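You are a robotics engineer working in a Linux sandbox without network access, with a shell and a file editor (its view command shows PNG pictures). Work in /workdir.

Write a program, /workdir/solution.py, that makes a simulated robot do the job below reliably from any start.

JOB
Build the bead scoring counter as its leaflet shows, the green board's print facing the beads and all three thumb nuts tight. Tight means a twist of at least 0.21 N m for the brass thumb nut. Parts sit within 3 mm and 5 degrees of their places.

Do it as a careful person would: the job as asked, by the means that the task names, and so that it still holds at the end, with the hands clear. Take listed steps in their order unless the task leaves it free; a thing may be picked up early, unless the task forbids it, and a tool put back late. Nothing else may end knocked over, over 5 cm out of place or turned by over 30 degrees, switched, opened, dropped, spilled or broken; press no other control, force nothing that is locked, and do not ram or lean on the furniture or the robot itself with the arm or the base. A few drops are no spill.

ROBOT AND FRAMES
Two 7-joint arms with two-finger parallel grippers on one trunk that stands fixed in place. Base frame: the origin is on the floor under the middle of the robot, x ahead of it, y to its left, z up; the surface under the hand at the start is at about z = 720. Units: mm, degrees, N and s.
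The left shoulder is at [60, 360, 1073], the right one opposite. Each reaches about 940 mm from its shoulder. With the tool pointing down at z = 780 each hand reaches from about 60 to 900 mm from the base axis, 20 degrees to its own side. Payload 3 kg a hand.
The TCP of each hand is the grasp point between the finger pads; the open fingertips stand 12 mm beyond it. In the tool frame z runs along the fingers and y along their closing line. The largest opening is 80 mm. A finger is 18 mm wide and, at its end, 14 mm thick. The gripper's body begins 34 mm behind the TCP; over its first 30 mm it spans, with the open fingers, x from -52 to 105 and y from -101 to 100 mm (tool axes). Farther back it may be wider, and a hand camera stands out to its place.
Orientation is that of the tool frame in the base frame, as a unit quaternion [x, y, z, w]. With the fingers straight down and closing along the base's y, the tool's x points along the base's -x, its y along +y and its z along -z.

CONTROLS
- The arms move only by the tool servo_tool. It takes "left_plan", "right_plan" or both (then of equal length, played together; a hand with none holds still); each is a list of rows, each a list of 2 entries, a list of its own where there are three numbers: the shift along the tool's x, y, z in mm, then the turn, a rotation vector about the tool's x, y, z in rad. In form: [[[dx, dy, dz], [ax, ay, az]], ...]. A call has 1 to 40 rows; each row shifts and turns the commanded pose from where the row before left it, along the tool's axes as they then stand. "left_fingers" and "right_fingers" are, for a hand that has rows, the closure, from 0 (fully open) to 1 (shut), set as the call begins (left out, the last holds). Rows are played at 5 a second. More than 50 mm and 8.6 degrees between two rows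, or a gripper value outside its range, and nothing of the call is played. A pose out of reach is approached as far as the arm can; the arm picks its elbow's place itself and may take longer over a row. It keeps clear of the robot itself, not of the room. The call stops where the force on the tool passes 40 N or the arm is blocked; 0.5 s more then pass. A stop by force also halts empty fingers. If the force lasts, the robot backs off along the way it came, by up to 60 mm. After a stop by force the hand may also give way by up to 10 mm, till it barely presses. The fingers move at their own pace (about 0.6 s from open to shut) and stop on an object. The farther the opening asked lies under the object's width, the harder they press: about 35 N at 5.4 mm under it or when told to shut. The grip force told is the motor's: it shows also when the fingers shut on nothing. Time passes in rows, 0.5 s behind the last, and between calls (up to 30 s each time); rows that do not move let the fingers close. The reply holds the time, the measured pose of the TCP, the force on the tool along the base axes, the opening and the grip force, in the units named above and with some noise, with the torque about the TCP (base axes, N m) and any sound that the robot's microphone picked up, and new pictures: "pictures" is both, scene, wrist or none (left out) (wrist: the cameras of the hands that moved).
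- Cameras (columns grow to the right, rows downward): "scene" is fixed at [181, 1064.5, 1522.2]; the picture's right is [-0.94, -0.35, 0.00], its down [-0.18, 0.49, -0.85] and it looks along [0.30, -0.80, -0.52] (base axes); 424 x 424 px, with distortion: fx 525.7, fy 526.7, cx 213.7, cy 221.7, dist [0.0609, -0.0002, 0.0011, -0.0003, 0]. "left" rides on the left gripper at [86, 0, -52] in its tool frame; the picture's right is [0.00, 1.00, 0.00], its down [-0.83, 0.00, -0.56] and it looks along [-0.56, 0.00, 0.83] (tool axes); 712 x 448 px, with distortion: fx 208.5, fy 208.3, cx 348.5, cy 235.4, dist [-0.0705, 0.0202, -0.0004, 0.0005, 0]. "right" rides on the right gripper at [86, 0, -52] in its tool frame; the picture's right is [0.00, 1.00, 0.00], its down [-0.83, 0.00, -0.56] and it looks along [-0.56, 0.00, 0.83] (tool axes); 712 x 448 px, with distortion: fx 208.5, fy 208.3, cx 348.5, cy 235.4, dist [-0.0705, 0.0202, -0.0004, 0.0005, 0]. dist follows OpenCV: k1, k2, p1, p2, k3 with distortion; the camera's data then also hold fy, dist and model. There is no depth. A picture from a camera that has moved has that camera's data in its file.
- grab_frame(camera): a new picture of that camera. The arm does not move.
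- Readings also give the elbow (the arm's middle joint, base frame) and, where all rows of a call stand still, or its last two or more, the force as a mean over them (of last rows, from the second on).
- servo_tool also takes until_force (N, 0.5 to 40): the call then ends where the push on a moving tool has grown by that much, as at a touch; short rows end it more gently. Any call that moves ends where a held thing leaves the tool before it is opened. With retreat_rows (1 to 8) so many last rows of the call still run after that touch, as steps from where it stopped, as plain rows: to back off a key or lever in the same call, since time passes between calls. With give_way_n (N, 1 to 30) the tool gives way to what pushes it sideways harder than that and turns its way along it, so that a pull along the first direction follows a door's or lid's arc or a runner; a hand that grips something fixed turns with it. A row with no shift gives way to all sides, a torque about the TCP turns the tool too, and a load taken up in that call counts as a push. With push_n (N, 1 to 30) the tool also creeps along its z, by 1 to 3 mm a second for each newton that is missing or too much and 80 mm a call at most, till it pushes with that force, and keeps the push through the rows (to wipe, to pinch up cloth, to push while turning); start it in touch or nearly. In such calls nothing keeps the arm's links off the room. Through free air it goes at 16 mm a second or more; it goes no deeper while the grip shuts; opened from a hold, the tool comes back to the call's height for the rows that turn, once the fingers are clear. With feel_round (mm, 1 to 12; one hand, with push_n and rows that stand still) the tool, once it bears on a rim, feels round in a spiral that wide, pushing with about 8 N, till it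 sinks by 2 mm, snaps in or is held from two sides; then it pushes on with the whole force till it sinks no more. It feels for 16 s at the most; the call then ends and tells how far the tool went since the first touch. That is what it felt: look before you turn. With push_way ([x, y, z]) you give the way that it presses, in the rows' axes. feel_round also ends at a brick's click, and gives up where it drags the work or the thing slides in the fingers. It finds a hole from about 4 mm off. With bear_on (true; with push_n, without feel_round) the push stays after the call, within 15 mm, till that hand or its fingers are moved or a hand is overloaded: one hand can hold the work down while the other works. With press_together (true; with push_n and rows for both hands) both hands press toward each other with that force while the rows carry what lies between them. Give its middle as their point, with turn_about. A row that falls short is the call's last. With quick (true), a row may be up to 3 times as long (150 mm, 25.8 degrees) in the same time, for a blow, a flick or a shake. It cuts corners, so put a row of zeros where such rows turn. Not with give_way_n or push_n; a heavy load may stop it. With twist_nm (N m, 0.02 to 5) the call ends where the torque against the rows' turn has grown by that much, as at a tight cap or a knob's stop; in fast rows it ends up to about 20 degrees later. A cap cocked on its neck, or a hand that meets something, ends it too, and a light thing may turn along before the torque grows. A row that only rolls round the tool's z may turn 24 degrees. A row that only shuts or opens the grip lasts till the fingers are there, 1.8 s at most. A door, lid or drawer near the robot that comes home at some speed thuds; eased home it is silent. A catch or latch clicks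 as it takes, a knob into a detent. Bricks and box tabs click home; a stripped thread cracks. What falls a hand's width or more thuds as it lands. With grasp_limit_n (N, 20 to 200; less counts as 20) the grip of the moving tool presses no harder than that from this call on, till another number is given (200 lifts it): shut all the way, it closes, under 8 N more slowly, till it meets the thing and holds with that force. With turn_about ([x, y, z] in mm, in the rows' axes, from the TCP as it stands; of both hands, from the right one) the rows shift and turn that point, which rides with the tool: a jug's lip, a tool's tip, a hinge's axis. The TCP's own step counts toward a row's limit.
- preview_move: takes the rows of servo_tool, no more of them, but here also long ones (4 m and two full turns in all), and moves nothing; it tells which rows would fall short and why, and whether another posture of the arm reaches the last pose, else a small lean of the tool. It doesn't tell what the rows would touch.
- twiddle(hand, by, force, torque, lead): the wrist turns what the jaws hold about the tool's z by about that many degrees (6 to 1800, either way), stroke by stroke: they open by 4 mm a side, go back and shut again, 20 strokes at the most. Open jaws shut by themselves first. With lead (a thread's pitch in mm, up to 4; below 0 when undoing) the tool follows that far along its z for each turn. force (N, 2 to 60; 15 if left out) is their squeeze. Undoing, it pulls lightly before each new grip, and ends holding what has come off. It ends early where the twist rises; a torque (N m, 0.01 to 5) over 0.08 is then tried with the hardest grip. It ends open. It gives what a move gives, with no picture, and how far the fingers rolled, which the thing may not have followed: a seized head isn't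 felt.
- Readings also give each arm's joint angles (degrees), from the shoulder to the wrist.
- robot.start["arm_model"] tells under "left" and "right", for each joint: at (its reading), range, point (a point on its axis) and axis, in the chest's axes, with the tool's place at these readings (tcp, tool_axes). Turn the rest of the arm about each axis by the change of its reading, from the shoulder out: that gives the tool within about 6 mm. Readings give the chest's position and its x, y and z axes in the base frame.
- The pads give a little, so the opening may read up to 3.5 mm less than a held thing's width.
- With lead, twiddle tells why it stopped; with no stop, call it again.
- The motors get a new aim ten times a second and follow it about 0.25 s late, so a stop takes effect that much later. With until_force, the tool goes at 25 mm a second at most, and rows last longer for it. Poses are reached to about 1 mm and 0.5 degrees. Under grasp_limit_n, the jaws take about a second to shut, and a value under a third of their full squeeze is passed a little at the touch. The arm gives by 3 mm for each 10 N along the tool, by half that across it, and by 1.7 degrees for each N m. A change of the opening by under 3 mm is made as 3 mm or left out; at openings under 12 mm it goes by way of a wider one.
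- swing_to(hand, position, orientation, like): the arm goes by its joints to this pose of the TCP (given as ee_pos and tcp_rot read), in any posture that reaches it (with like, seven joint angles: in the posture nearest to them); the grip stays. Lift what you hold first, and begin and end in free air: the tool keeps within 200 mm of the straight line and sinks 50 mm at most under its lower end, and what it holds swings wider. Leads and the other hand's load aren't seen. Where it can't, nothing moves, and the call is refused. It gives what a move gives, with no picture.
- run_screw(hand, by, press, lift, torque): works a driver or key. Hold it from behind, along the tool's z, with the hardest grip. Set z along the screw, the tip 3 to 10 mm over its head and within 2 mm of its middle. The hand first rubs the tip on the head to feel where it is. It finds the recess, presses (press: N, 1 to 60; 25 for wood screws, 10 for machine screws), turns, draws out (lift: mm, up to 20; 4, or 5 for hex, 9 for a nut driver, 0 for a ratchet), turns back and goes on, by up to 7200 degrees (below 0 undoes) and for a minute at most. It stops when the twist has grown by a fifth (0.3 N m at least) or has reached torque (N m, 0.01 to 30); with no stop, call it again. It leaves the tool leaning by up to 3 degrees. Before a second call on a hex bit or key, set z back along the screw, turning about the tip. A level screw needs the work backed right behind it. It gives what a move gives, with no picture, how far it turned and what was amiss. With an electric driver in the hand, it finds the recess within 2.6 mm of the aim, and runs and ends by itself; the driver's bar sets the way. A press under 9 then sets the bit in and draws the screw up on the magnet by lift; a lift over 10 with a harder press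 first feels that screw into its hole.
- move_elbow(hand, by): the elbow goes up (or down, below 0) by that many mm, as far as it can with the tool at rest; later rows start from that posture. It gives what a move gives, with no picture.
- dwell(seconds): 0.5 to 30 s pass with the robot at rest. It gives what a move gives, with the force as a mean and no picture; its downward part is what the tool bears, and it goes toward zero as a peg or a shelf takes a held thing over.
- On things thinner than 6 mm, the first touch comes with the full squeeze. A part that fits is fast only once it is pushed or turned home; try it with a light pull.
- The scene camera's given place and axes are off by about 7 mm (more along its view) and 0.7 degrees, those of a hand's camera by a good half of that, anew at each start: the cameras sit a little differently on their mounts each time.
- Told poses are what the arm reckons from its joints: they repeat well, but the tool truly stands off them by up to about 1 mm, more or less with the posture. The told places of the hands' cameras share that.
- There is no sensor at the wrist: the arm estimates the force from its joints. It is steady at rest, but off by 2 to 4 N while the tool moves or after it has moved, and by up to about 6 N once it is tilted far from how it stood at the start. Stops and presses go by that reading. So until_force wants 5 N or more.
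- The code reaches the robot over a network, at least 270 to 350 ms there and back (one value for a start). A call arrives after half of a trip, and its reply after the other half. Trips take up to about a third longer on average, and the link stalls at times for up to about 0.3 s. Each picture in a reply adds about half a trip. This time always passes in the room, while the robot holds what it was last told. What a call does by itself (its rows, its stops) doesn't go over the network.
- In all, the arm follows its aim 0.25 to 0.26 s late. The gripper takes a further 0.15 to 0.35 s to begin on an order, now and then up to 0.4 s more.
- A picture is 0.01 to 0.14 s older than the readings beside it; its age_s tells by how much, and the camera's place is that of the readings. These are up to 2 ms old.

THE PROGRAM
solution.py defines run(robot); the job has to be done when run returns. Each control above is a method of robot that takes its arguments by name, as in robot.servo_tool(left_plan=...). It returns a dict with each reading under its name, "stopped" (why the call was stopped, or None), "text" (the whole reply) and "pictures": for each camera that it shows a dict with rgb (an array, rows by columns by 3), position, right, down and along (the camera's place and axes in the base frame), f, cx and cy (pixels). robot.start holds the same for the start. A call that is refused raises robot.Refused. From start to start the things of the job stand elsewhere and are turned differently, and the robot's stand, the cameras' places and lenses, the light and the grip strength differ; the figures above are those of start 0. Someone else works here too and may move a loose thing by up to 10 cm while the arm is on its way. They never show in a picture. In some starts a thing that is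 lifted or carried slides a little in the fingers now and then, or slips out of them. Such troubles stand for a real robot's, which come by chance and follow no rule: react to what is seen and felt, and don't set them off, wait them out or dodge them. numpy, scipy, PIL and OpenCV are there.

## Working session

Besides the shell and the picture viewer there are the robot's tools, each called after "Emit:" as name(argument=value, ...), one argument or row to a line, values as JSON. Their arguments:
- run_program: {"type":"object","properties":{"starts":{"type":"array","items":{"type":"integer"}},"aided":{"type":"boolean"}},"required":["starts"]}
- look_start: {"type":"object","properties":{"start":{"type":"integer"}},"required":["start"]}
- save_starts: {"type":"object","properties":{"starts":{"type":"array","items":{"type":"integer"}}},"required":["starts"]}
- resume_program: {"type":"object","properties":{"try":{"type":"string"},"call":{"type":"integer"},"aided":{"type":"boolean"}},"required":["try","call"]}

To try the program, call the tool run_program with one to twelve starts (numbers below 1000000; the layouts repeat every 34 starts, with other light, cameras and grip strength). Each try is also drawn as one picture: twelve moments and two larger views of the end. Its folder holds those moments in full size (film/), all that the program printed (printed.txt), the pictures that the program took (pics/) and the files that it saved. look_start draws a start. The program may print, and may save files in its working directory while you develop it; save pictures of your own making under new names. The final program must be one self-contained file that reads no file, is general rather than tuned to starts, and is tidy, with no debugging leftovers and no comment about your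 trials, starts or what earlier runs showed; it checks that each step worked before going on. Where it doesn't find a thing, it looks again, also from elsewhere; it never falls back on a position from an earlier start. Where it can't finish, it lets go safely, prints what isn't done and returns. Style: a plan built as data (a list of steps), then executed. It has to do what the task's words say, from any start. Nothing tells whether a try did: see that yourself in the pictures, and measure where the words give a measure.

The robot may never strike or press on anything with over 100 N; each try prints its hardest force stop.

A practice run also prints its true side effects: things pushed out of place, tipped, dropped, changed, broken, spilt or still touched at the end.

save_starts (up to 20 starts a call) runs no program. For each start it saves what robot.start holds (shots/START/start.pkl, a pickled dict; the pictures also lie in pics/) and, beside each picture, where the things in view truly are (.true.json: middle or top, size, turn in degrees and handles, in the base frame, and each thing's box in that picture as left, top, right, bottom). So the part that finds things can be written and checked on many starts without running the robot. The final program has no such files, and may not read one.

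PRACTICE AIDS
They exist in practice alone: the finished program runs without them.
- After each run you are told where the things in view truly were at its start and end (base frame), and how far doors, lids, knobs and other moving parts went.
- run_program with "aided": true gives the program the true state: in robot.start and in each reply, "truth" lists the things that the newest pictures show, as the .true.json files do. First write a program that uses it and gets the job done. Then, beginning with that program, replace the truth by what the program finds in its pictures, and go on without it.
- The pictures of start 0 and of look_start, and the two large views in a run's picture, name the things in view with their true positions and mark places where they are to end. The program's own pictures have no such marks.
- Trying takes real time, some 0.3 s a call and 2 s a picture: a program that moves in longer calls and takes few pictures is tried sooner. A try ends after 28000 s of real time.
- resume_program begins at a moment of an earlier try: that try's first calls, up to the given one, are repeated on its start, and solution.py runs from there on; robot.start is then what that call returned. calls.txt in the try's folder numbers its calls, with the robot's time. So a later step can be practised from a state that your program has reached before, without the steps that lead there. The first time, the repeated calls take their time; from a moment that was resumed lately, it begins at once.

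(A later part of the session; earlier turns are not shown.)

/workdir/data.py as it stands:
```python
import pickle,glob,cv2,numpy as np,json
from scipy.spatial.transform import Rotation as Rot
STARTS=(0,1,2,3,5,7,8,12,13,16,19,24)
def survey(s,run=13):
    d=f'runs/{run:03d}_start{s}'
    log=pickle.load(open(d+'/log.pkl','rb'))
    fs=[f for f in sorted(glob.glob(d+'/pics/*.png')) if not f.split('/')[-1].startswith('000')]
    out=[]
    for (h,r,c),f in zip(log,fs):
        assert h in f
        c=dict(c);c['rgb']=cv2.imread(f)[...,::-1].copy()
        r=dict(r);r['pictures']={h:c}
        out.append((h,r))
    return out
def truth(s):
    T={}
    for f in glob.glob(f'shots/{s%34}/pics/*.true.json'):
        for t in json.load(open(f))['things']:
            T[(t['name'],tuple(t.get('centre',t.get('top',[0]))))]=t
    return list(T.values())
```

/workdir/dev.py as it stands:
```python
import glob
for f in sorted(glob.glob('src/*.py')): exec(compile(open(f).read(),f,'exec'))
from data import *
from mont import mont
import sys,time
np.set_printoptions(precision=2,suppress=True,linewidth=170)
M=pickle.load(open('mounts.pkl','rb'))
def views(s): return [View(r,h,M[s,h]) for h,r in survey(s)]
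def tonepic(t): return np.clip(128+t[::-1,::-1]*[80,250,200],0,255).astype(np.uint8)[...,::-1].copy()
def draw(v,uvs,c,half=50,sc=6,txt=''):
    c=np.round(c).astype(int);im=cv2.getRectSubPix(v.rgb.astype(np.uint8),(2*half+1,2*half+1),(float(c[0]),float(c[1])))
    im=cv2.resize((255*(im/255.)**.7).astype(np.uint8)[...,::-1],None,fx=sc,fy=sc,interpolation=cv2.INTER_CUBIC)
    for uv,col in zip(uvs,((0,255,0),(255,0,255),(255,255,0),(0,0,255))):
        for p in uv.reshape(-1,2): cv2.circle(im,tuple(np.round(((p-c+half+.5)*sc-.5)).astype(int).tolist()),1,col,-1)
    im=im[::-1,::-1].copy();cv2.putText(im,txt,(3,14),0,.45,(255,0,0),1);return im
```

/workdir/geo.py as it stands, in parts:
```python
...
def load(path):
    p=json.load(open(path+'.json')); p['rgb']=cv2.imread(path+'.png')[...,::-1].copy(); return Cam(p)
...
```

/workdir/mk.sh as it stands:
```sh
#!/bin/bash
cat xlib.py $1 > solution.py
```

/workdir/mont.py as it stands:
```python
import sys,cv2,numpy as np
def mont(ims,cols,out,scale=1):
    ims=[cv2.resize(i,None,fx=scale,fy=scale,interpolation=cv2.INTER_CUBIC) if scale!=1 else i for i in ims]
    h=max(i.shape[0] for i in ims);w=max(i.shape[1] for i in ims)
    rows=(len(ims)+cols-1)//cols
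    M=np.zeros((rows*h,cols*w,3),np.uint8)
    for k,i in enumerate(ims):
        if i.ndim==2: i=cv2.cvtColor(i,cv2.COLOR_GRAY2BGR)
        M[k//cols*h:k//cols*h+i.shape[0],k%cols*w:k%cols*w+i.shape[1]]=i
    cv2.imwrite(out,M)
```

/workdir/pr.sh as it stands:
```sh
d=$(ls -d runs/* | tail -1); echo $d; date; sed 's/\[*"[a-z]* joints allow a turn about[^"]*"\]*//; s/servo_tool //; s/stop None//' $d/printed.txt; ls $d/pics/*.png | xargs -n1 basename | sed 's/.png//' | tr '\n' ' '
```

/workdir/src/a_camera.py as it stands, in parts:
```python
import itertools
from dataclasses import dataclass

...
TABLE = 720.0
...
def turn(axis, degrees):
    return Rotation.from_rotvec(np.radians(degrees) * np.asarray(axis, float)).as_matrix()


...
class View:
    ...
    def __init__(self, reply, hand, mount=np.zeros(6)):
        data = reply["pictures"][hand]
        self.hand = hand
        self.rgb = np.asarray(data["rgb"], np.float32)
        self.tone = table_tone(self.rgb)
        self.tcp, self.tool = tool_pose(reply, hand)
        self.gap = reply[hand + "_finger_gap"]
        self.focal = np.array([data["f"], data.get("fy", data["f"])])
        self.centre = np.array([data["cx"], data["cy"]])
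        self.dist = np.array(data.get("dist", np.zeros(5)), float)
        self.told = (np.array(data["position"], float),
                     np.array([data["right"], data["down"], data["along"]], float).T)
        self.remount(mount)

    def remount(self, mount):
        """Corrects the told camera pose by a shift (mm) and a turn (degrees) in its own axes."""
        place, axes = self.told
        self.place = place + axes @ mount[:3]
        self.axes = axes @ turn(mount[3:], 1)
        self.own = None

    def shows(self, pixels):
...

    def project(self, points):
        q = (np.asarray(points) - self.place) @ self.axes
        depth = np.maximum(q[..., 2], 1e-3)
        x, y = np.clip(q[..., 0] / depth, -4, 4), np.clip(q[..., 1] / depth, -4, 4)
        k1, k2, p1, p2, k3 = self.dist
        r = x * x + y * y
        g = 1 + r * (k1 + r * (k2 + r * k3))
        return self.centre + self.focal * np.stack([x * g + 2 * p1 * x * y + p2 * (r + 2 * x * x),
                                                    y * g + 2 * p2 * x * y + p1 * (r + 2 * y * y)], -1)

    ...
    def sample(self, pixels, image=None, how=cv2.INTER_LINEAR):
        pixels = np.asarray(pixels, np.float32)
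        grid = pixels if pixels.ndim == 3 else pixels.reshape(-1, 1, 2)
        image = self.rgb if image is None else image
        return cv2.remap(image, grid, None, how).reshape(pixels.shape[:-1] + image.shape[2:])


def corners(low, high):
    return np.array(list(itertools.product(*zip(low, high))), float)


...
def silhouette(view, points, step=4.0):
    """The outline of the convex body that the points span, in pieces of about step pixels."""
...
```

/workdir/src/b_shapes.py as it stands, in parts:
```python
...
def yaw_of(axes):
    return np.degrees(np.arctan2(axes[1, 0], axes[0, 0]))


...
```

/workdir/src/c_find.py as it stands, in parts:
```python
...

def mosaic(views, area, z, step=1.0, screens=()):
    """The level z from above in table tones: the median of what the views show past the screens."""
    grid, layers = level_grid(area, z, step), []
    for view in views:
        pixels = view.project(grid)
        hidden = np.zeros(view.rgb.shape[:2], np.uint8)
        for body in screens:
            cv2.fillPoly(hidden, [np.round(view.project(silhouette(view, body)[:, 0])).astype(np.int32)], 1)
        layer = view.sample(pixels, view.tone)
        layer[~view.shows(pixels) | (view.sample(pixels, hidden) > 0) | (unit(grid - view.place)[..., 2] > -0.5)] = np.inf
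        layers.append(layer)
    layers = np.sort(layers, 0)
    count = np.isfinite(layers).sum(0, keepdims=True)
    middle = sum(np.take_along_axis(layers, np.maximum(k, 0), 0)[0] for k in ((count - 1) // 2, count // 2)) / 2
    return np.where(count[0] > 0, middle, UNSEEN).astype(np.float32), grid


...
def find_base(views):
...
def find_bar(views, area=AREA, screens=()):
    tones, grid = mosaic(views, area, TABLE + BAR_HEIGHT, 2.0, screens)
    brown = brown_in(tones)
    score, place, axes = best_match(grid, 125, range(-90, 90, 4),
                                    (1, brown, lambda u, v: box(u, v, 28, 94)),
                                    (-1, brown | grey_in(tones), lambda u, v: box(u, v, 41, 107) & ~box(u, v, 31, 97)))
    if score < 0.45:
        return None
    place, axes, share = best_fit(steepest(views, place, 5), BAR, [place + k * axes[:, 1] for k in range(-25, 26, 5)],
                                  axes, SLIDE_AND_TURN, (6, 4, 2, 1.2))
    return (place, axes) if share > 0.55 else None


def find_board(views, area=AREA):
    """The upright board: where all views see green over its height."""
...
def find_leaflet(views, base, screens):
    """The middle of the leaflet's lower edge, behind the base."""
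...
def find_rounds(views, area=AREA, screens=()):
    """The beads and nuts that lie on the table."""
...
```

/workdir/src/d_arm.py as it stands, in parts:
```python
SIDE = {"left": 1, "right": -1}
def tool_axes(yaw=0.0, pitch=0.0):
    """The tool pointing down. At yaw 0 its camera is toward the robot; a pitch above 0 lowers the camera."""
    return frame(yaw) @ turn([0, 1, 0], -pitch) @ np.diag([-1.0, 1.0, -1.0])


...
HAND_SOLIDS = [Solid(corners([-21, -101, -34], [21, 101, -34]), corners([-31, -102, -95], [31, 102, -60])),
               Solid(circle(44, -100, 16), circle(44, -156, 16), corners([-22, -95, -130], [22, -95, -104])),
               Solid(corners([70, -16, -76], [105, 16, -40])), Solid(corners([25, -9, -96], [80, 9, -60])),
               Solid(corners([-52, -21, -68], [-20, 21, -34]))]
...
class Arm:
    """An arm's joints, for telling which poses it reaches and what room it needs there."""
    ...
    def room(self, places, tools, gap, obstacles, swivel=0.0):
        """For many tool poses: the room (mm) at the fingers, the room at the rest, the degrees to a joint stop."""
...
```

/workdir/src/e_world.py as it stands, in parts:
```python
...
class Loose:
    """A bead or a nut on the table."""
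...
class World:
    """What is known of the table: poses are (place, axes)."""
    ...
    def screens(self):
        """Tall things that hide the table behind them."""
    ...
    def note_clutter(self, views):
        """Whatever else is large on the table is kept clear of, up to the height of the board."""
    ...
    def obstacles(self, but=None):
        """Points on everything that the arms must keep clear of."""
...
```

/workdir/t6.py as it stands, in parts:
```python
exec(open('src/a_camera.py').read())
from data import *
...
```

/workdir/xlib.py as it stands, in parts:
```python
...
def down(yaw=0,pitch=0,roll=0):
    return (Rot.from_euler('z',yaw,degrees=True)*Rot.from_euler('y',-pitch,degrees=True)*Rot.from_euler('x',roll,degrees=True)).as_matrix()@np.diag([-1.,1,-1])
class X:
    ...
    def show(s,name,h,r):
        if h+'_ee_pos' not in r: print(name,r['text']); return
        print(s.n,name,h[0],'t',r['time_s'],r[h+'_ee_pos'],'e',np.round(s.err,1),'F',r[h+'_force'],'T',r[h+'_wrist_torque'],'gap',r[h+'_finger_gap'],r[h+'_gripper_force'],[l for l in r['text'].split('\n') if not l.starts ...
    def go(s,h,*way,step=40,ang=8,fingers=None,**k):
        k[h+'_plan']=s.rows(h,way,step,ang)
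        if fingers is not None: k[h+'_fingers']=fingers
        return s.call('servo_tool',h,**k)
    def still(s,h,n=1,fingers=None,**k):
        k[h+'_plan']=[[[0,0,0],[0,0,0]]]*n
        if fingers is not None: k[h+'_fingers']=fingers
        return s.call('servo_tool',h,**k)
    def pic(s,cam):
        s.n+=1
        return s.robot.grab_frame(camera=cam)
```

View /workdir/runs/015_start8/film.png

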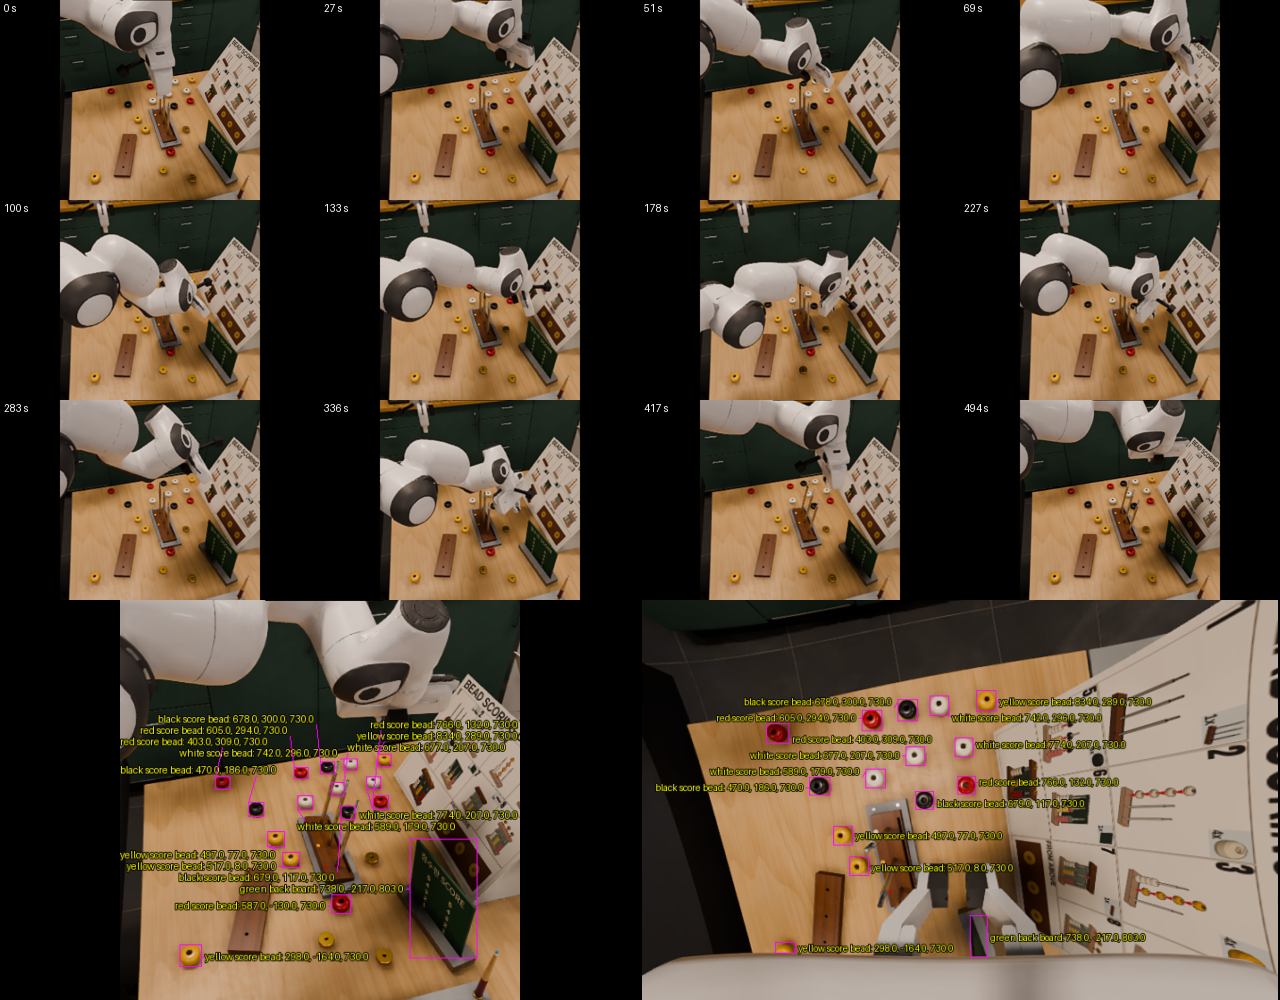

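```bash
cd /workdir
cat > t14.py <<'E'
from dev import *
R=pickle.load(open('found.pkl','rb'))
def grasps(arm,W,item,sw):
    opts=[(y,p) for y in range(0,360,10) for p in (0,-10,-20,-30,-40,-50,10,20)]
    tools=np.array([tool_axes(*o) for o in opts]);pit=np.radians([o[1] for o in opts])
    z=TABLE+2+12*np.cos(pit)+9*np.abs(np.sin(pit))
    places=np.c_[np.tile(item.place[:2],(len(z),1)),z]
    f,b,sp=arm.room(places,tools,50,W.obstacles(item),sw)
    low=np.min([(places[:,None]+S.points@tools.transpose(0,2,1))[...,2].min(1) for S in HAND_SOLIDS],0)-TABLE
    b=np.minimum(b,low+10)
    sc=np.min([2*f+4,b,sp*2,np.full(len(f),22)],0)-.05*np.abs(np.degrees(pit))
    k=sc.argmax();return sc[k],opts[k],f[k],b[k],sp[k],sw
for s in STARTS:
    V=views(s);W=World();W.base,W.bar,W.board,W.leaflet,F=R[s]
    W.stand=(np.r_[W.board[0][:2],740],W.board[1]);W.loose=[Loose(k,p) for k,p,_ in F];W.note_clutter(V)
    st=pickle.load(open(f'shots/{s}/start.pkl','rb'));A={h:Arm(st,h) for h in SIDE};t=time.time();n=0
    for it in W.loose:
        if it.place[0]<W.base[0][0]: continue
        G={h:grasps(A[h],W,it,0) for h in SIDE}
        if max(g[0] for g in G.values())<15:
            G2={h:max(grasps(A[h],W,it,sw) for sw in (-50,-25,25,50)) for h in SIDE}
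            print(s,it.kind,it.place[:2].round(),*[(h[0],g[1],np.array(g[2:]).round().tolist()) for GG in (G,G2) for h,g in [max(GG.items(),key=lambda e:e[1][0])]])
print(time.time()-t)
E
python t14.py
```

```text
0 nut [808. -57.] ('r', (260, -10), [12.0, 0.0, 4.0, 0.0]) ('r', (250, -20), [12.0, 3.0, 15.0, -50.0])
0 white [751.   0.] ('l', (60, -30), [12.0, 10.0, 6.0, 0.0]) ('l', (60, -30), [12.0, 10.0, 8.0, 25.0])
0 yellow [723. -75.] ('r', (160, 20), [7.0, 8.0, 26.0, 0.0]) ('r', (180, 0), [7.0, 12.0, 25.0, 50.0])
1 yellow [ 701. -162.] ('r', (140, 20), [18.0, 16.0, 43.0, 0.0]) ('r', (170, 10), [18.0, 18.0, 27.0, -50.0])
2 yellow [682. -82.] ('r', (200, 20), [12.0, 13.0, 32.0, 0.0]) ('r', (200, 20), [12.0, 15.0, 22.0, 50.0])
2 yellow [674.  69.] ('l', (180, -10), [14.0, 15.0, 49.0, 0.0]) ('l', (0, 0), [15.0, 25.0, 30.0, 50.0])
5 red [ 784. -214.] ('r', (0, -10), [40.0, 15.0, 28.0, 0.0]) ('r', (0, 0), [40.0, 18.0, 23.0, -50.0])
5 nut [ 711. -143.] ('r', (200, 20), [21.0, 15.0, 28.0, 0.0]) ('r', (140, 10), [6.0, 15.0, 40.0, -25.0])
5 yellow [679.   9.] ('r', (330, -20), [5.0, 18.0, 33.0, 0.0]) ('l', (220, 0), [6.0, 26.0, 26.0, 50.0])
7 yellow [848. -50.] ('r', (240, -50), [2.0, -10.0, 21.0, 0.0]) ('r', (230, -30), [4.0, -1.0, 6.0, 50.0])
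7 yellow [780. 118.] ('l', (50, -20), [5.0, 15.0, 14.0, 0.0]) ('l', (180, -10), [27.0, 18.0, 33.0, 25.0])
7 nut [791. -23.] ('r', (70, 20), [3.0, -10.0, 28.0, 0.0]) ('r', (70, 20), [3.0, -5.0, 15.0, 50.0])
12 black [700. -33.] ('r', (300, -20), [2.0, 3.0, 39.0, 0.0]) ('r', (330, -10), [12.0, 8.0, 24.0, -50.0])
12 black [763.  -5.] ('l', (270, 10), [7.0, 9.0, 25.0, 0.0]) ('l', (280, 10), [6.0, 10.0, 24.0, -25.0])
13 red [770. -19.] ('r', (30, 0), [18.0, 3.0, 16.0, 0.0]) ('r', (30, 0), [18.0, 7.0, 15.0, -25.0])
16 white [ 782. -108.] ('r', (310, -20), [3.0, 5.0, 8.0, 0.0]) ('r', (310, -20), [3.0, 5.0, 6.0, -25.0])
16 yellow [862. -42.] ('r', (240, -40), [25.0, -21.0, 5.0, 0.0]) ('r', (220, -50), [18.0, -5.0, 2.0, 50.0])
16 white [861.  43.] ('l', (120, -50), [19.0, 7.0, 13.0, 0.0]) ('l', (160, -30), [16.0, 7.0, 6.0, 50.0])
19 red [811. -33.] ('l', (110, -30), [4.0, 15.0, 5.0, 0.0]) ('l', (130, -30), [18.0, 15.0, 9.0, 50.0])
19 red [735. -30.] ('l', (190, -10), [5.0, 17.0, 32.0, 0.0]) ('l', (230, 10), [11.0, 22.0, 13.0, 50.0])
19 yellow [ 834. -102.] ('r', (240, -30), [14.0, 2.0, 14.0, 0.0]) ('r', (350, 10), [6.0, 4.0, 11.0, -50.0])
24 yellow [900. 213.] ('l', (130, -40), [12.0, 12.0, 16.0, 0.0]) ('l', (130, -40), [12.0, 12.0, 14.0, -25.0])
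24 red [ 821. -101.] ('r', (70, 10), [18.0, 3.0, 20.0, 0.0]) ('r', (240, -20), [16.0, 11.0, 14.0, -50.0])
24 yellow [ 728. -113.] ('r', (160, 20), [9.0, 10.0, 30.0, 0.0]) ('r', (20, -20), [9.0, 13.0, 15.0, 50.0])
5.013462543487549
```

```bash
cd /workdir && cat > t18.py <<'E'
from dev import *
R=pickle.load(open('found.pkl','rb'))
rng=np.random.default_rng(0)
def ev(arm,O,item,X):
    tools=np.array([tool_axes(y,p)@turn([1,0,0],r) for y,p,r,sw in X]);pit=np.radians(X[:,1])
    z=TABLE+2+9.5*np.cos(pit)+9*np.abs(np.sin(pit))+35*np.abs(np.sin(np.radians(X[:,2])))
    places=np.c_[np.tile(item.place[:2],(len(z),1)),z]
    f,b,sp=arm.room(places,tools,46,O,X[:,3])
    low=np.min([(places[:,None]+S.points@tools.transpose(0,2,1))[...,2].min(1) for S in HAND_SOLIDS],0)-TABLE
    b=np.minimum(b,low+8)
    return np.min([2*f+4,b,sp*2,np.full(len(f),22)],0)-.03*np.abs(X[:,1])-.02*np.abs(X[:,3]),np.c_[f,b,sp]
def search(arm,O,item,roll,swm):
    lo,hi=np.array([0,-60,-roll,-swm]),np.array([360,25,roll,swm])
    X=rng.uniform(lo,hi,(1200,4));s,d=ev(arm,O,item,X)
    for sg in (.04,.02,.01):
        top=np.argsort(-s)[:20];X=np.clip(np.r_[X[top],np.repeat(X[top],12,0)+rng.normal(size=(240,4))*sg*(hi-lo)],lo-[99,0,0,0],hi+[99,0,0,0]);s,d=ev(arm,O,item,X)
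    k=s.argmax();return round(s[k]),X[k].round().tolist(),d[k].round().tolist()
for s,xy in [(0,(808,-57)),(7,(848,-50)),(7,(791,-23)),(12,(700,-33)),(13,(770,-19)),(16,(782,-108)),(16,(862,-42)),(16,(861,43)),(19,(834,-102)),(24,(821,-101))]:
    V=views(s);W=World();W.base,W.bar,W.board,W.leaflet,F=R[s]
    W.stand=(np.r_[W.board[0][:2],740],W.board[1]);W.loose=[Loose(k,p) for k,p,_ in F];W.note_clutter(V)
    st=pickle.load(open(f'shots/{s}/start.pkl','rb'));A={h:Arm(st,h) for h in SIDE}
    it=min(W.loose,key=lambda i:np.linalg.norm(i.place[:2]-xy));O=W.obstacles(it)
    print(s,xy,it.kind,'base',W.base[0][:2].round(),'leaf',W.leaflet[0][:2].round(),'board',W.board[0][:2].round())
    for roll,swm in ((0,0),(0,110),(8,110)):
        print('    ',roll,swm,max((search(A[h],O,it,roll,swm),h) for h in SIDE))
    W.loose=[];print('     alone',max((search(A[h],W.obstacles(it),it,0,110),h) for h in SIDE))
    W.board=None;print('     noboard',max((search(A[h],W.obstacles(it),it,0,0),h) for h in SIDE))
E
time python t18.py
```

```text
0 (808, -57) nut base [650.  12.] leaf [884.  18.] board [ 772. -233.]
     0 0 ((0, [262.0, -11.0, 0.0, 0.0], [13.0, 1.0, 7.0]), 'right')
     0 110 ((6, [205.0, -23.0, 0.0, 60.0], [9.0, 8.0, 11.0]), 'right')
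     8 110 ((8, [303.0, -10.0, -8.0, -29.0], [13.0, 9.0, 13.0]), 'right')
     alone ((10, [214.0, -29.0, 0.0, 32.0], [27.0, 11.0, 24.0]), 'right')
     noboard ((9, [200.0, -39.0, 0.0, 0.0], [22.0, 10.0, 29.0]), 'right')
7 (848, -50) yellow base [700.  12.] leaf [926. 118.] board [ 861. -217.]
     0 0 ((-6, [240.0, -45.0, 0.0, 0.0], [2.0, -5.0, 20.0]), 'right')
     0 110 ((-7, [239.0, -45.0, 0.0, -35.0], [1.0, -5.0, 15.0]), 'right')
     8 110 ((0, [233.0, -30.0, -4.0, 48.0], [3.0, 2.0, 8.0]), 'right')
     alone ((-1, [233.0, -29.0, 0.0, 66.0], [22.0, 1.0, 2.0]), 'right')
     noboard ((5, [200.0, -40.0, 0.0, 0.0], [16.0, 6.0, 22.0]), 'right')
7 (791, -23) nut base [700.  12.] leaf [926. 118.] board [ 861. -217.]
     0 0 ((-5, [275.0, -56.0, 0.0, 0.0], [-3.0, -3.0, 14.0]), 'right')
     0 110 ((-5, [275.0, -56.0, 0.0, -1.0], [-3.0, -4.0, 14.0]), 'right')
     8 110 ((0, [205.0, -16.0, 7.0, 52.0], [12.0, 2.0, 15.0]), 'right')
     alone ((-5, [275.0, -56.0, 0.0, 26.0], [0.0, -3.0, 14.0]), 'right')
     noboard ((-3, [278.0, -53.0, 0.0, 0.0], [1.0, -1.0, 5.0]), 'right')
12 (700, -33) black base [600.  12.] leaf [852.  26.] board [ 781. -141.]
     0 0 ((8, [192.0, 14.0, 0.0, 0.0], [13.0, 8.0, 17.0]), 'left')
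     0 110 ((9, [208.0, -13.0, 0.0, 53.0], [14.0, 10.0, 25.0]), 'right')
     8 110 ((16, [202.0, -12.0, 8.0, 57.0], [13.0, 17.0, 21.0]), 'right')
     alone ((8, [192.0, 13.0, 0.0, -15.0], [13.0, 9.0, 17.0]), 'left')
     noboard ((18, [198.0, 17.0, 0.0, 0.0], [14.0, 18.0, 11.0]), 'left')
13 (770, -19) red base [600.  12.] leaf [824. -48.] board [ 748. -181.]
     0 0 ((7, [4.0, -2.0, 0.0, 0.0], [18.0, 7.0, 5.0]), 'right')
     0 110 ((7, [5.0, -2.0, 0.0, 21.0], [19.0, 8.0, 4.0]), 'right')
     8 110 ((15, [26.0, -5.0, 8.0, -5.0], [19.0, 16.0, 8.0]), 'left')
     alone ((7, [6.0, -2.0, 0.0, 26.0], [19.0, 8.0, 5.0]), 'right')
     noboard ((11, [335.0, -3.0, 0.0, 0.0], [18.0, 11.0, 6.0]), 'right')
16 (782, -108) white base [700. -39.] leaf [ 940. -131.] board [ 844. -251.]
     0 0 ((8, [293.0, -23.0, 0.0, 0.0], [2.0, 9.0, 25.0]), 'right')
     0 110 ((8, [293.0, -23.0, 0.0, -4.0], [2.0, 9.0, 25.0]), 'right')
     8 110 ((15, [179.0, -6.0, 8.0, 69.0], [22.0, 17.0, 9.0]), 'right')
     alone ((8, [293.0, -23.0, 0.0, -6.0], [2.0, 9.0, 24.0]), 'right')
     noboard ((11, [307.0, -22.0, 0.0, 0.0], [4.0, 12.0, 8.0]), 'right')
16 (862, -42) yellow base [700. -39.] leaf [ 940. -131.] board [ 844. -251.]
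     0 0 ((-6, [246.0, -58.0, 0.0, 0.0], [26.0, -4.0, 4.0]), 'right')
     0 110 ((-6, [217.0, -50.0, 0.0, 46.0], [18.0, -3.0, 3.0]), 'right')
     8 110 ((-6, [224.0, -35.0, -5.0, 51.0], [20.0, -4.0, 6.0]), 'right')
     alone ((-6, [215.0, -40.0, 0.0, 45.0], [29.0, -3.0, 7.0]), 'right')
     noboard ((-6, [246.0, -58.0, 0.0, 0.0], [26.0, -4.0, 4.0]), 'right')
16 (861, 43) white base [700. -39.] leaf [ 940. -131.] board [ 844. -251.]
     0 0 ((9, [118.0, -43.0, 0.0, 0.0], [21.0, 10.0, 7.0]), 'left')
     0 110 ((9, [118.0, -43.0, 0.0, 11.0], [21.0, 10.0, 8.0]), 'left')
     8 110 ((13, [127.0, -43.0, -8.0, 22.0], [23.0, 14.0, 8.0]), 'left')
     alone ((20, [163.0, -34.0, 0.0, 32.0], [29.0, 22.0, 12.0]), 'left')
     noboard ((16, [165.0, -39.0, 0.0, 0.0], [34.0, 17.0, 18.0]), 'left')
19 (834, -102) yellow base [ 650. -138.] leaf [ 890. -206.] board [ 792. -358.]
     0 0 ((1, [56.0, 22.0, 0.0, 0.0], [15.0, 2.0, 26.0]), 'right')
     0 110 ((9, [351.0, 11.0, 0.0, -65.0], [7.0, 10.0, 5.0]), 'right')
     8 110 ((10, [29.0, 9.0, -6.0, -12.0], [13.0, 10.0, 11.0]), 'right')
     alone ((8, [364.0, 11.0, 0.0, -64.0], [36.0, 10.0, 6.0]), 'right')
     noboard ((2, [56.0, 22.0, 0.0, 0.0], [15.0, 2.0, 26.0]), 'right')
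24 (821, -101) red base [650. -38.] leaf [894. -42.] board [ 824. -283.]
     0 0 ((5, [249.0, -21.0, 0.0, 0.0], [18.0, 6.0, 9.0]), 'right')
     0 110 ((9, [239.0, -23.0, 0.0, -35.0], [17.0, 10.0, 15.0]), 'right')
     8 110 ((11, [129.0, 3.0, 8.0, -29.0], [21.0, 12.0, 17.0]), 'right')
     alone ((9, [239.0, -23.0, 0.0, -56.0], [20.0, 10.0, 14.0]), 'right')
     noboard ((12, [236.0, -42.0, 0.0, 0.0], [25.0, 14.0, 31.0]), 'right')
real	1m51.447s
user	1m51.314s
sys	0m0.396s
```

```bash
cd /workdir && python -c "
from dev import *
R=pickle.load(open('found.pkl','rb'));print(R[16][0][0],yaw_of(R[16][0][1]))"
cat > e14.py <<'E'
def run(robot):
    x=X(robot); h='left'; bx,by=699.9,-38.6
    x.go('right',([520,-250,900],down(30,0)),([560,-170,800],down(35,5)),pictures='wrist')
    R=down(-90)
    x.go(h,([bx,by,1000],R),([bx,by,940],R),fingers=.6)
    x.go(h,([bx,by,886],R),([bx,by,886],R),step=10,pictures='wrist')
    x.still(h,fingers=1); x.still(h,2,pictures='wrist')
    x.go(h,([bx,by,906],R),step=2);x.pic('right')
    x.go(h,([bx,by,960],R),([bx,by,960],R),step=10,pictures='wrist');x.pic('right')
    x.go(h,([480,280,960],R),step=25);x.pic('right')
    x.go(h,([bx,by,960],R),step=25)
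    x.go(h,([bx,by,903],R),([bx,by,903],R),step=10,pictures='wrist');x.pic('right')
    x.free=False
    x.go(h,([bx,by,880],R),step=1,until_force=8);x.pic('right')
    for dx,dy in ((1,0),(2,0),(-1,0),(-2,0),(0,1),(0,2),(0,-1),(0,-2),(0,0)):
        x.go(h,([bx,by,903],R),([bx+dx,by+dy,903],R),step=4)
        x.go(h,([bx+dx,by+dy,880],R),step=1,until_force=8)
    x.still(h,fingers=.6);x.go(h,([bx,by,960],R),step=20,pictures='wrist');x.pic('right')
E
./mk.sh e14.py
```

```text
[699.81 -38.62 740.  ] -0.02680452769718483
```

Emit:
run_program(
  starts=[16],
)

```text
start 16: the program ran to its end; ended at 78 s after 37 calls; force stops 0; side effects: none; picture: runs/016_start16/film.png
truly, at the start (base frame, mm): white score bead middle [782.0, -109.0, 730.0], turned -81.0 degrees; white score bead middle [472.0, 209.0, 730.0], turned -77.0 degrees; white score bead middle [861.0, 43.0, 730.0], turned -176.0 degrees; white score bead middle [779.0, 72.0, 730.0], turned -36.0 degrees; black score bead middle [530.0, -8.0, 730.0], turned 150.0 degrees; yellow score bead middle [541.0, -297.0, 730.0], turned -12.0 degrees; yellow score bead middle [513.0, -175.0, 730.0], turned 147.0 degrees; yellow score bead middle [863.0, -42.0, 730.0], turned 28.0 degrees; yellow score bead middle [580.0, -74.0, 730.0], turned -64.0 degrees; black score bead middle [715.0, 110.0, 730.0], turned 71.0 degrees; red score bead middle [683.0, 186.0, 730.0], turned 56.0 degrees; red score bead middle [615.0, 263.0, 730.0], turned 107.0 degrees; red score bead middle [634.0, -193.0, 730.0], turned 173.0 degrees; red score bead middle [599.0, 51.0, 730.0], turned -3.0 degrees; black score bead middle [611.0, 162.0, 730.0], turned -5.0 degrees; green back board middle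 [846.0, -251.0, 803.0], turned -103.0 degrees
truly, at the end (base frame, mm): white score bead middle [782.0, -109.0, 730.0], turned -81.0 degrees; white score bead middle [472.0, 209.0, 730.0], turned -77.0 degrees; white score bead middle [861.0, 43.0, 730.0], turned -176.0 degrees; white score bead middle [779.0, 72.0, 730.0], turned -36.0 degrees; black score bead middle [530.0, -8.0, 730.0], turned 150.0 degrees; yellow score bead middle [541.0, -297.0, 730.0], turned -12.0 degrees; yellow score bead middle [513.0, -175.0, 730.0], turned 147.0 degrees; yellow score bead middle [863.0, -42.0, 730.0], turned 28.0 degrees; yellow score bead middle [580.0, -74.0, 730.0], turned -64.0 degrees; black score bead middle [715.0, 110.0, 730.0], turned 71.0 degrees; red score bead middle [683.0, 186.0, 730.0], turned 56.0 degrees; red score bead middle [615.0, 263.0, 730.0], turned 107.0 degrees; red score bead middle [634.0, -193.0, 730.0], turned 173.0 degrees; red score bead middle [599.0, 51.0, 730.0], turned -3.0 degrees; black score bead middle [611.0, 162.0, 730.0], turned -5.0 degrees; green back board middle [846.0, -251.0, 803.0], turned -103.0 degrees
 of: [170.0, -190.0]"]
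28 servo_tool l t 61.2 [699.7, -36.6, 899.0] e [-0.2  0.  19.  -0.2 -0.  -0.1] F [-1.6, -2.2, -2.0] T [0.19, -0.18, 0.15] gap 8.8 37.0 ["left joints allow a turn about the tool's z of: [170.0, -190.0]", "stopped in row 10 (left hand): the force on the tool changed by as much as was asked; the commanded pose now lies on the row's line, as far along as the tool got"]
29 servo_tool l t 62.6 [699.7, -39.2, 902.3] e [-0.2  0.4 -0.7  0.2  0.3  0.3] F [-0.7, -0.6, -4.3] T [0.04, -0.08, 0.05] gap 8.8 37.6 ["left joints allow a turn about the tool's z of: [170.0, -190.0]"]
30 servo_tool l t 65.4 [700.0, -39.2, 898.7] e [ 0.1  0.4 18.7  0.2  0.3  0.3] F [-0.5, -1.7, -1.8] T [0.18, -0.01, 0.1] gap 8.8 37.1 ["left joints allow a turn about the tool's z of: [170.0, -190.0]", "stopped in row 10 (left hand): the force on the tool changed by as much as was asked; the commanded pose now lies on the row's line, as far along as the tool got"]
31 servo_tool l t 66.8 [699.8, -40.7, 902.6] e [-0.1 -0.1 -0.4  0.   0.  -0. ] F [0.5, -2.1, -3.6] T [0.15, 0.09, -0.02] gap 8.8 36.8 ["left joints allow a turn about the tool's z of: [170.0, -190.0]"]
32 servo_tool l t 69.7 [700.1, -40.7, 899.0] e [ 0.2 -0.1 19.   0.   0.  -0. ] F [-0.2, -2.6, -4.6] T [0.24, 0.01, 0.13] gap 8.8 36.9 ["left joints allow a turn about the tool's z of: [170.0, -190.0]", "stopped in row 10 (left hand): the force on the tool changed by as much as was asked; the commanded pose now lies on the row's line, as far along as the tool got"]
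33 servo_tool l t 71.1 [699.0, -38.9, 902.9] e [-0.9 -0.3 -0.1  0.   0.  -0. ] F [-0.1, -3.1, -3.5] T [0.48, -0.13, 0.13] gap 8.8 37.3 ["left joints allow a turn about the tool's z of: [170.0, -190.0]"]
34 servo_tool l t 74.1 [699.6, -38.9, 898.6] e [-0.3 -0.3 18.6  0.   0.  -0. ] F [-1.3, -1.2, -2.8] T [0.07, -0.16, 0.19] gap 8.8 36.7 ["left joints allow a turn about the tool's z of: [170.0, -190.0]", "stopped in row 11 (left hand): the force on the tool changed by as much as was asked; the commanded pose now lies on the row's line, as far along as the tool got"]
35 servo_tool l t 75.7 [699.8, -38.9, 898.7] e [0.2 0.  0.1 0.  0.  0. ] F [-0.6, -1.1, -0.8] T [0.07, -0.17, 0.16] gap 31.8 0.0 ["left joints allow a turn about the tool's z of: [170.0, -190.0]"]
36 servo_tool l t 77.4 [699.7, -38.0, 959.5] e [-0.2  0.6 -0.5  0.   0.  -0. ] F [-0.8, -2.4, 0.3] T [0.13, -0.06, 0.08] gap 31.5 0.1 ["left joints allow a turn about the tool's z of: [170.0, -180.0]"]
```

```bash
cd /workdir && ./pr.sh | cut -c1-190
```

```text
runs/016_start16
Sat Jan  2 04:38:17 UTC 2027
1 r t 2.3 [559.4, -169.6, 799.9] e [-0.6  0.4 -0.1 -0.1  0.2 -0.1] F [0.1, 0.5, 0.6] T [-0.02, -0.07, -0.06] gap 80.1 0.0 
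2 l t 6.1 [700.0, -39.3, 940.1] e [ 0.1 -0.7  0.1  0.  -0.2 -0.2] F [-1.5, -1.5, -1.2] T [0.04, -0.16, 0.17] gap 32.5 0.1 
3 l t 8.3 [700.0, -38.9, 887.0] e [ 0.1 -0.3  1.  -0.1 -0.1 -0.2] F [-0.3, -1.6, 0.1] T [0.14, -0.1, 0.0] gap 32.5 0.1 
4 l t 10.2 [699.9, -39.0, 887.1] e [-0.  -0.3  0.9 -0.1 -0.2 -0.1] F [-0.8, -1.5, 0.1] T [0.15, -0.13, 0.02] gap 8.8 36.7 
5 l t 11.5 [699.9, -39.0, 887.1] e [-0.  -0.2  0.6 -0.  -0.2 -0.1] F [-0.8, -1.6, 0.1] T [0.18, -0.12, 0.0] gap 8.8 36.7 
6 l t 14.5 [700.4, -38.9, 905.9] e [ 0.5 -0.3 -0.1 -0.1 -0.1 -0.2] F [0.4, -1.9, -5.1] T [0.17, 0.09, -0.03] gap 8.8 36.9 
8 l t 17.2 [700.3, -38.6, 959.1] e [ 0.4  0.  -0.9 -0.  -0.   0.3] F [-1.9, -1.6, -4.3] T [0.11, -0.26, -0.01] gap 8.8 37.3 
10 l t 21.9 [480.2, 278.5, 959.9] e [ 0.2 -1.5 -0.1 -0.  -0.   0.3] F [-0.4, -3.0, -4.3] T [0.34, -0.01, 0.08] gap 8.8 36.7 
12 l t 26.5 [699.5, -39.7, 960.4] e [-0.4 -1.1  0.4  0.  -0.2 -0. ] F [-1.9, -1.0, -3.6] T [0.07, -0.17, 0.03] gap 8.8 37.2 
13 l t 28.8 [698.8, -39.7, 902.4] e [-1.1 -1.1 -0.6  0.   0.  -0.1] F [0.3, -2.5, -3.5] T [0.29, 0.03, 0.15] gap 8.8 36.7 
15 l t 32.1 [699.6, -39.6, 898.9] e [-0.3 -1.  18.9  0.   0.  -0.1] F [-0.3, -1.7, -2.1] T [0.23, 0.01, 0.11] gap 8.8 37.4 , "stopped in row 9 (left hand): the force on the tool changed by a
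17 l t 34.0 [700.4, -38.8, 902.9] e [-0.5 -0.2 -0.1  0.   0.  -0. ] F [-0.8, -0.6, -3.0] T [0.0, -0.09, 0.05] gap 8.8 37.0 
18 l t 39.4 [700.7, -38.6, 887.0] e [-0.2  0.   7.   0.   0.  -0.1] F [-0.7, -2.2, -3.5] T [0.13, -0.19, 0.12] gap 8.8 36.5 , "stopped in row 23 (left hand): the force on the tool changed by
19 l t 41.5 [701.7, -38.6, 902.6] e [-0.2  0.  -0.4  0.   0.  -0. ] F [-0.7, -2.2, -3.6] T [0.16, 0.01, 0.03] gap 8.8 37.3 
20 l t 44.3 [701.8, -38.6, 899.0] e [-0.1  0.  19.  -0.1 -0.1 -0.1] F [-0.2, -2.4, -2.0] T [0.2, -0.12, 0.16] gap 8.8 37.0 , "stopped in row 10 (left hand): the force on the tool changed by 
21 l t 45.8 [698.2, -38.3, 902.2] e [-0.7  0.3 -0.8  0.   0.  -0.1] F [0.2, -2.3, -4.2] T [0.13, -0.06, 0.08] gap 8.8 36.8 
22 l t 48.6 [699.1, -38.4, 898.8] e [ 0.2  0.2 18.8  0.   0.  -0. ] F [-0.6, -2.3, -2.8] T [0.3, -0.12, 0.04] gap 8.8 37.1 , "stopped in row 10 (left hand): the force on the tool changed by 
23 l t 50.0 [697.9, -38.2, 903.1] e [ 0.   0.4  0.1  0.   0.  -0. ] F [-1.2, -3.7, -4.6] T [0.34, -0.16, 0.07] gap 8.8 37.4 
24 l t 52.6 [698.1, -38.8, 898.8] e [ 0.2 -0.2 18.8  0.   0.  -0.1] F [0.0, -2.9, -1.7] T [0.25, -0.04, 0.0] gap 8.8 36.7 , "stopped in row 8 (left hand): the force on the tool changed by as
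25 l t 54.0 [699.0, -37.7, 902.5] e [-0.9 -0.1 -0.5  0.   0.  -0.1] F [-1.9, 0.2, -3.4] T [-0.22, -0.11, -0.06] gap 8.8 37.4 
26 l t 57.0 [699.6, -37.8, 898.9] e [-0.3 -0.2 18.9  0.   0.  -0. ] F [-1.6, -2.0, -3.0] T [0.05, -0.25, 0.12] gap 8.8 37.1 , "stopped in row 11 (left hand): the force on the tool changed by
27 l t 58.4 [699.7, -36.3, 902.8] e [-0.2  0.3 -0.2  0.   0.  -0.1] F [-1.4, -2.6, -3.9] T [0.19, -0.07, 0.03] gap 8.8 36.6 
28 l t 61.2 [699.7, -36.6, 899.0] e [-0.2  0.  19.  -0.2 -0.  -0.1] F [-1.6, -2.2, -2.0] T [0.19, -0.18, 0.15] gap 8.8 37.0 , "stopped in row 10 (left hand): the force on the tool changed by
29 l t 62.6 [699.7, -39.2, 902.3] e [-0.2  0.4 -0.7  0.2  0.3  0.3] F [-0.7, -0.6, -4.3] T [0.04, -0.08, 0.05] gap 8.8 37.6 
30 l t 65.4 [700.0, -39.2, 898.7] e [ 0.1  0.4 18.7  0.2  0.3  0.3] F [-0.5, -1.7, -1.8] T [0.18, -0.01, 0.1] gap 8.8 37.1 , "stopped in row 10 (left hand): the force on the tool changed by 
31 l t 66.8 [699.8, -40.7, 902.6] e [-0.1 -0.1 -0.4  0.   0.  -0. ] F [0.5, -2.1, -3.6] T [0.15, 0.09, -0.02] gap 8.8 36.8 
32 l t 69.7 [700.1, -40.7, 899.0] e [ 0.2 -0.1 19.   0.   0.  -0. ] F [-0.2, -2.6, -4.6] T [0.24, 0.01, 0.13] gap 8.8 36.9 , "stopped in row 10 (left hand): the force on the tool changed by 
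33 l t 71.1 [699.0, -38.9, 902.9] e [-0.9 -0.3 -0.1  0.   0.  -0. ] F [-0.1, -3.1, -3.5] T [0.48, -0.13, 0.13] gap 8.8 37.3 
34 l t 74.1 [699.6, -38.9, 898.6] e [-0.3 -0.3 18.6  0.   0.  -0. ] F [-1.3, -1.2, -2.8] T [0.07, -0.16, 0.19] gap 8.8 36.7 , "stopped in row 11 (left hand): the force on the tool changed by
35 l t 75.7 [699.8, -38.9, 898.7] e [0.2 0.  0.1 0.  0.  0. ] F [-0.6, -1.1, -0.8] T [0.07, -0.17, 0.16] gap 31.8 0.0 
36 l t 77.4 [699.7, -38.0, 959.5] e [-0.2  0.6 -0.5  0.   0.  -0. ] F [-0.8, -2.4, 0.3] T [0.13, -0.06, 0.08] gap 31.5 0.1 
000_left 000_right 000_scene 001_right 004_left 006_left 009_right 010_left 012_right 014_right 017_left 019_right 021_right 048_left 050_right 
```

```bash
cd /workdir
python - <<'E'
s=open('src/a_camera.py').read()
s=s.replace("import itertools\n","import copy\nimport itertools\n")
a=s.index('        self.own = None');b=s.index('    def project(')
s=s[:a]+'''        self.open = np.zeros(self.rgb.shape[:2], np.uint8)
        self.open[2:-2, 2:-2] = 1
        half = self.gap / 2
        pad = corners([-9.5, half, -6.5], [9.5, half + 15, 9.5])
        link = np.r_[corners([-10, half + 7, -6], [10, half + 16, -6]),
                     corners([-14, half + 18, -34], [14, half + 48, -34])]
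        palm = corners([-25, -160, -60], [25, 160, -26])
        self.cover([self.tcp + part @ self.tool.T for part in (pad, link, pad * [1, -1, 1], link * [1, -1, 1], palm)])

    def cover(self, bodies):
        self.open = self.open.copy()
        for body in bodies:
            if ((body - self.place) @ self.axes[:, 2]).max() > 1:
                cv2.fillPoly(self.open, [np.round(self.project(silhouette(self, body)[:, 0])).astype(np.int32)], 0)

    def past(self, bodies):
        """This view without what the convex bodies cover."""
        other = copy.copy(self)
        other.cover(bodies)
        return other

    def shows(self, pixels):
        """Which pixels lie in the picture and are not covered."""
        return self.sample(pixels, self.open, cv2.INTER_NEAREST) > 0

'''+s[b:]
s=s.replace('''        self.remount(mount)

    def remount(self, mount):
        """Corrects the told camera pose by a shift (mm) and a turn (degrees) in its own axes."""
        place, axes = self.told
        self.place = place + axes @ mount[:3]
        self.axes = axes @ turn(mount[3:], 1)
        self.open =''','''        self.remount(mount)
        self.open =''')
s=s.replace('''    def cover(self, bodies):''','''    def remount(self, mount):
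        """Corrects the told camera pose by a shift (mm) and a turn (degrees) in its own axes."""
        place, axes = self.told
        self.place = place + axes @ mount[:3]
        self.axes = axes @ turn(mount[3:], 1)

    def cover(self, bodies):''')
open('src/a_camera.py','w').write(s)
s=open('src/c_find.py').read()
s=s.replace('''def mosaic(views, area, z, step=1.0, screens=()):
    """The level z from above in table tones: the median of what the views show past the screens."""''','''def mosaic(views, area, z, step=1.0):
    """The level z from above in table tones: the median of what the views show."""''')
s=s.replace('''        hidden = np.zeros(view.rgb.shape[:2], np.uint8)
        for body in screens:
            cv2.fillPoly(hidden, [np.round(view.project(silhouette(view, body)[:, 0])).astype(np.int32)], 1)
''','').replace(" | (view.sample(pixels, hidden) > 0)","")
s=s.replace(", screens=()","").replace(", screens)",")")
open('src/c_find.py','w').write(s)
E
grep -n screens src/*.py; cat > t8.py <<'E'
from dev import *
R={}
for s in STARTS:
    V=views(s);t=time.time();W=World()
    W.base=find_base(V);W.board=find_board(V);V2=[v.past(W.screens()) for v in V]
    W.bar=find_bar(V2);W.leaflet=find_leaflet(V2,W.base)
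    F=find_rounds(V2);t2=time.time()-t
    T=truth(s);E=[];rest=[]
    for k,p,sh in F:
        m=[t for t in T if np.linalg.norm(np.array(t['centre'])-p)<12 and t['name'].startswith(k)]
        if m: E.append([*(p-m[0]['centre'])[:2],sh])
        else: rest.append((k,p[:2].round().tolist(),round(sh,2)))
    E=np.array(E);print(s,len(E),E.std(0),E[:,2].min().round(2),rest,W.bar is None,W.leaflet is None,round(t2))
    R[s]=(W.base,W.bar,W.board,W.leaflet,F)
pickle.dump(R,open('found.pkl','wb'))
E
python t8.py; python - <<'E'
from dev import *
ims=[]
for s in (1,19,13,7):
    t,g=mosaic(views(s),(150,1150,-750,600),TABLE+5,2.0);im=tonepic(t)
    for x in range(200,1150,100): cv2.line(im,(0,int((1150-x)/2)),(8,int((1150-x)/2)),(0,0,255));cv2.putText(im,str(x),(10,int((1150-x)/2)),0,.35,(0,0,255))
    for y in range(-700,600,100): cv2.putText(im,'|%d'%y,(int((600-y)/2),495),0,.35,(0,0,255))
    ims.append(im)
mont(ims,2,'v/a.png')
E
```

```text
src/e_world.py:31:    def screens(self):
src/e_world.py:50:        tones, grid = mosaic(views, AREA, TABLE + 15, 4.0, self.screens())
0 15 [0.72 0.38 0.09] 0.63 [('nut', [808.0, -57.0], 0.87), ('nut', [506.0, -82.0], 0.84)] False False 9
1 15 [0.44 0.81 0.08] 0.65 [('nut', [392.0, -148.0], 0.93), ('nut', [395.0, -277.0], 0.82), ('nut', [525.0, -256.0], 0.8)] False False 8
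2 15 [0.38 0.5  0.07] 0.66 [('nut', [473.0, -331.0], 0.8), ('nut', [558.0, -219.0], 0.73), ('nut', [523.0, -156.0], 0.72)] False False 8
3 15 [0.49 0.37 0.06] 0.76 [('nut', [514.0, -286.0], 0.95), ('nut', [464.0, -116.0], 0.9), ('nut', [526.0, -37.0], 0.65)] False False 8
5 15 [0.5  0.52 0.09] 0.62 [('nut', [518.0, -256.0], 0.86), ('nut', [509.0, -78.0], 0.8), ('nut', [711.0, -143.0], 0.75)] False False 8
7 15 [0.36 0.48 0.05] 0.74 [('nut', [645.0, -228.0], 0.86), ('nut', [475.0, -68.0], 0.79), ('nut', [791.0, -23.0], 0.72)] False False 10
8 15 [0.39 0.6  0.09] 0.65 [('nut', [628.0, -258.0], 0.89), ('nut', [538.0, -199.0], 0.71), ('nut', [685.0, -33.0], 0.61)] False False 9
12 15 [0.33 0.39 0.07] 0.71 [('nut', [448.0, -259.0], 0.92), ('nut', [524.0, -103.0], 0.87), ('nut', [596.0, -138.0], 0.82)] False False 8
13 15 [0.28 0.61 0.08] 0.66 [('nut', [488.0, -236.0], 0.86), ('nut', [468.0, -71.0], 0.83), ('nut', [407.0, -50.0], 0.78)] False False 8
16 15 [0.41 0.57 0.08] 0.63 [('nut', [620.0, -279.0], 0.93), ('nut', [459.0, -258.0], 0.92), ('nut', [480.0, -87.0], 0.83)] False False 9
19 15 [0.4  0.37 0.07] 0.72 [('nut', [552.0, -428.0], 0.9), ('nut', [729.0, -184.0], 0.82), ('nut', [766.0, -124.0], 0.76)] False False 8
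24 15 [0.46 0.58 0.05] 0.77 [('nut', [483.0, 30.0], 0.92), ('nut', [432.0, -31.0], 0.75), ('nut', [569.0, -46.0], 0.66)] False False 9
```

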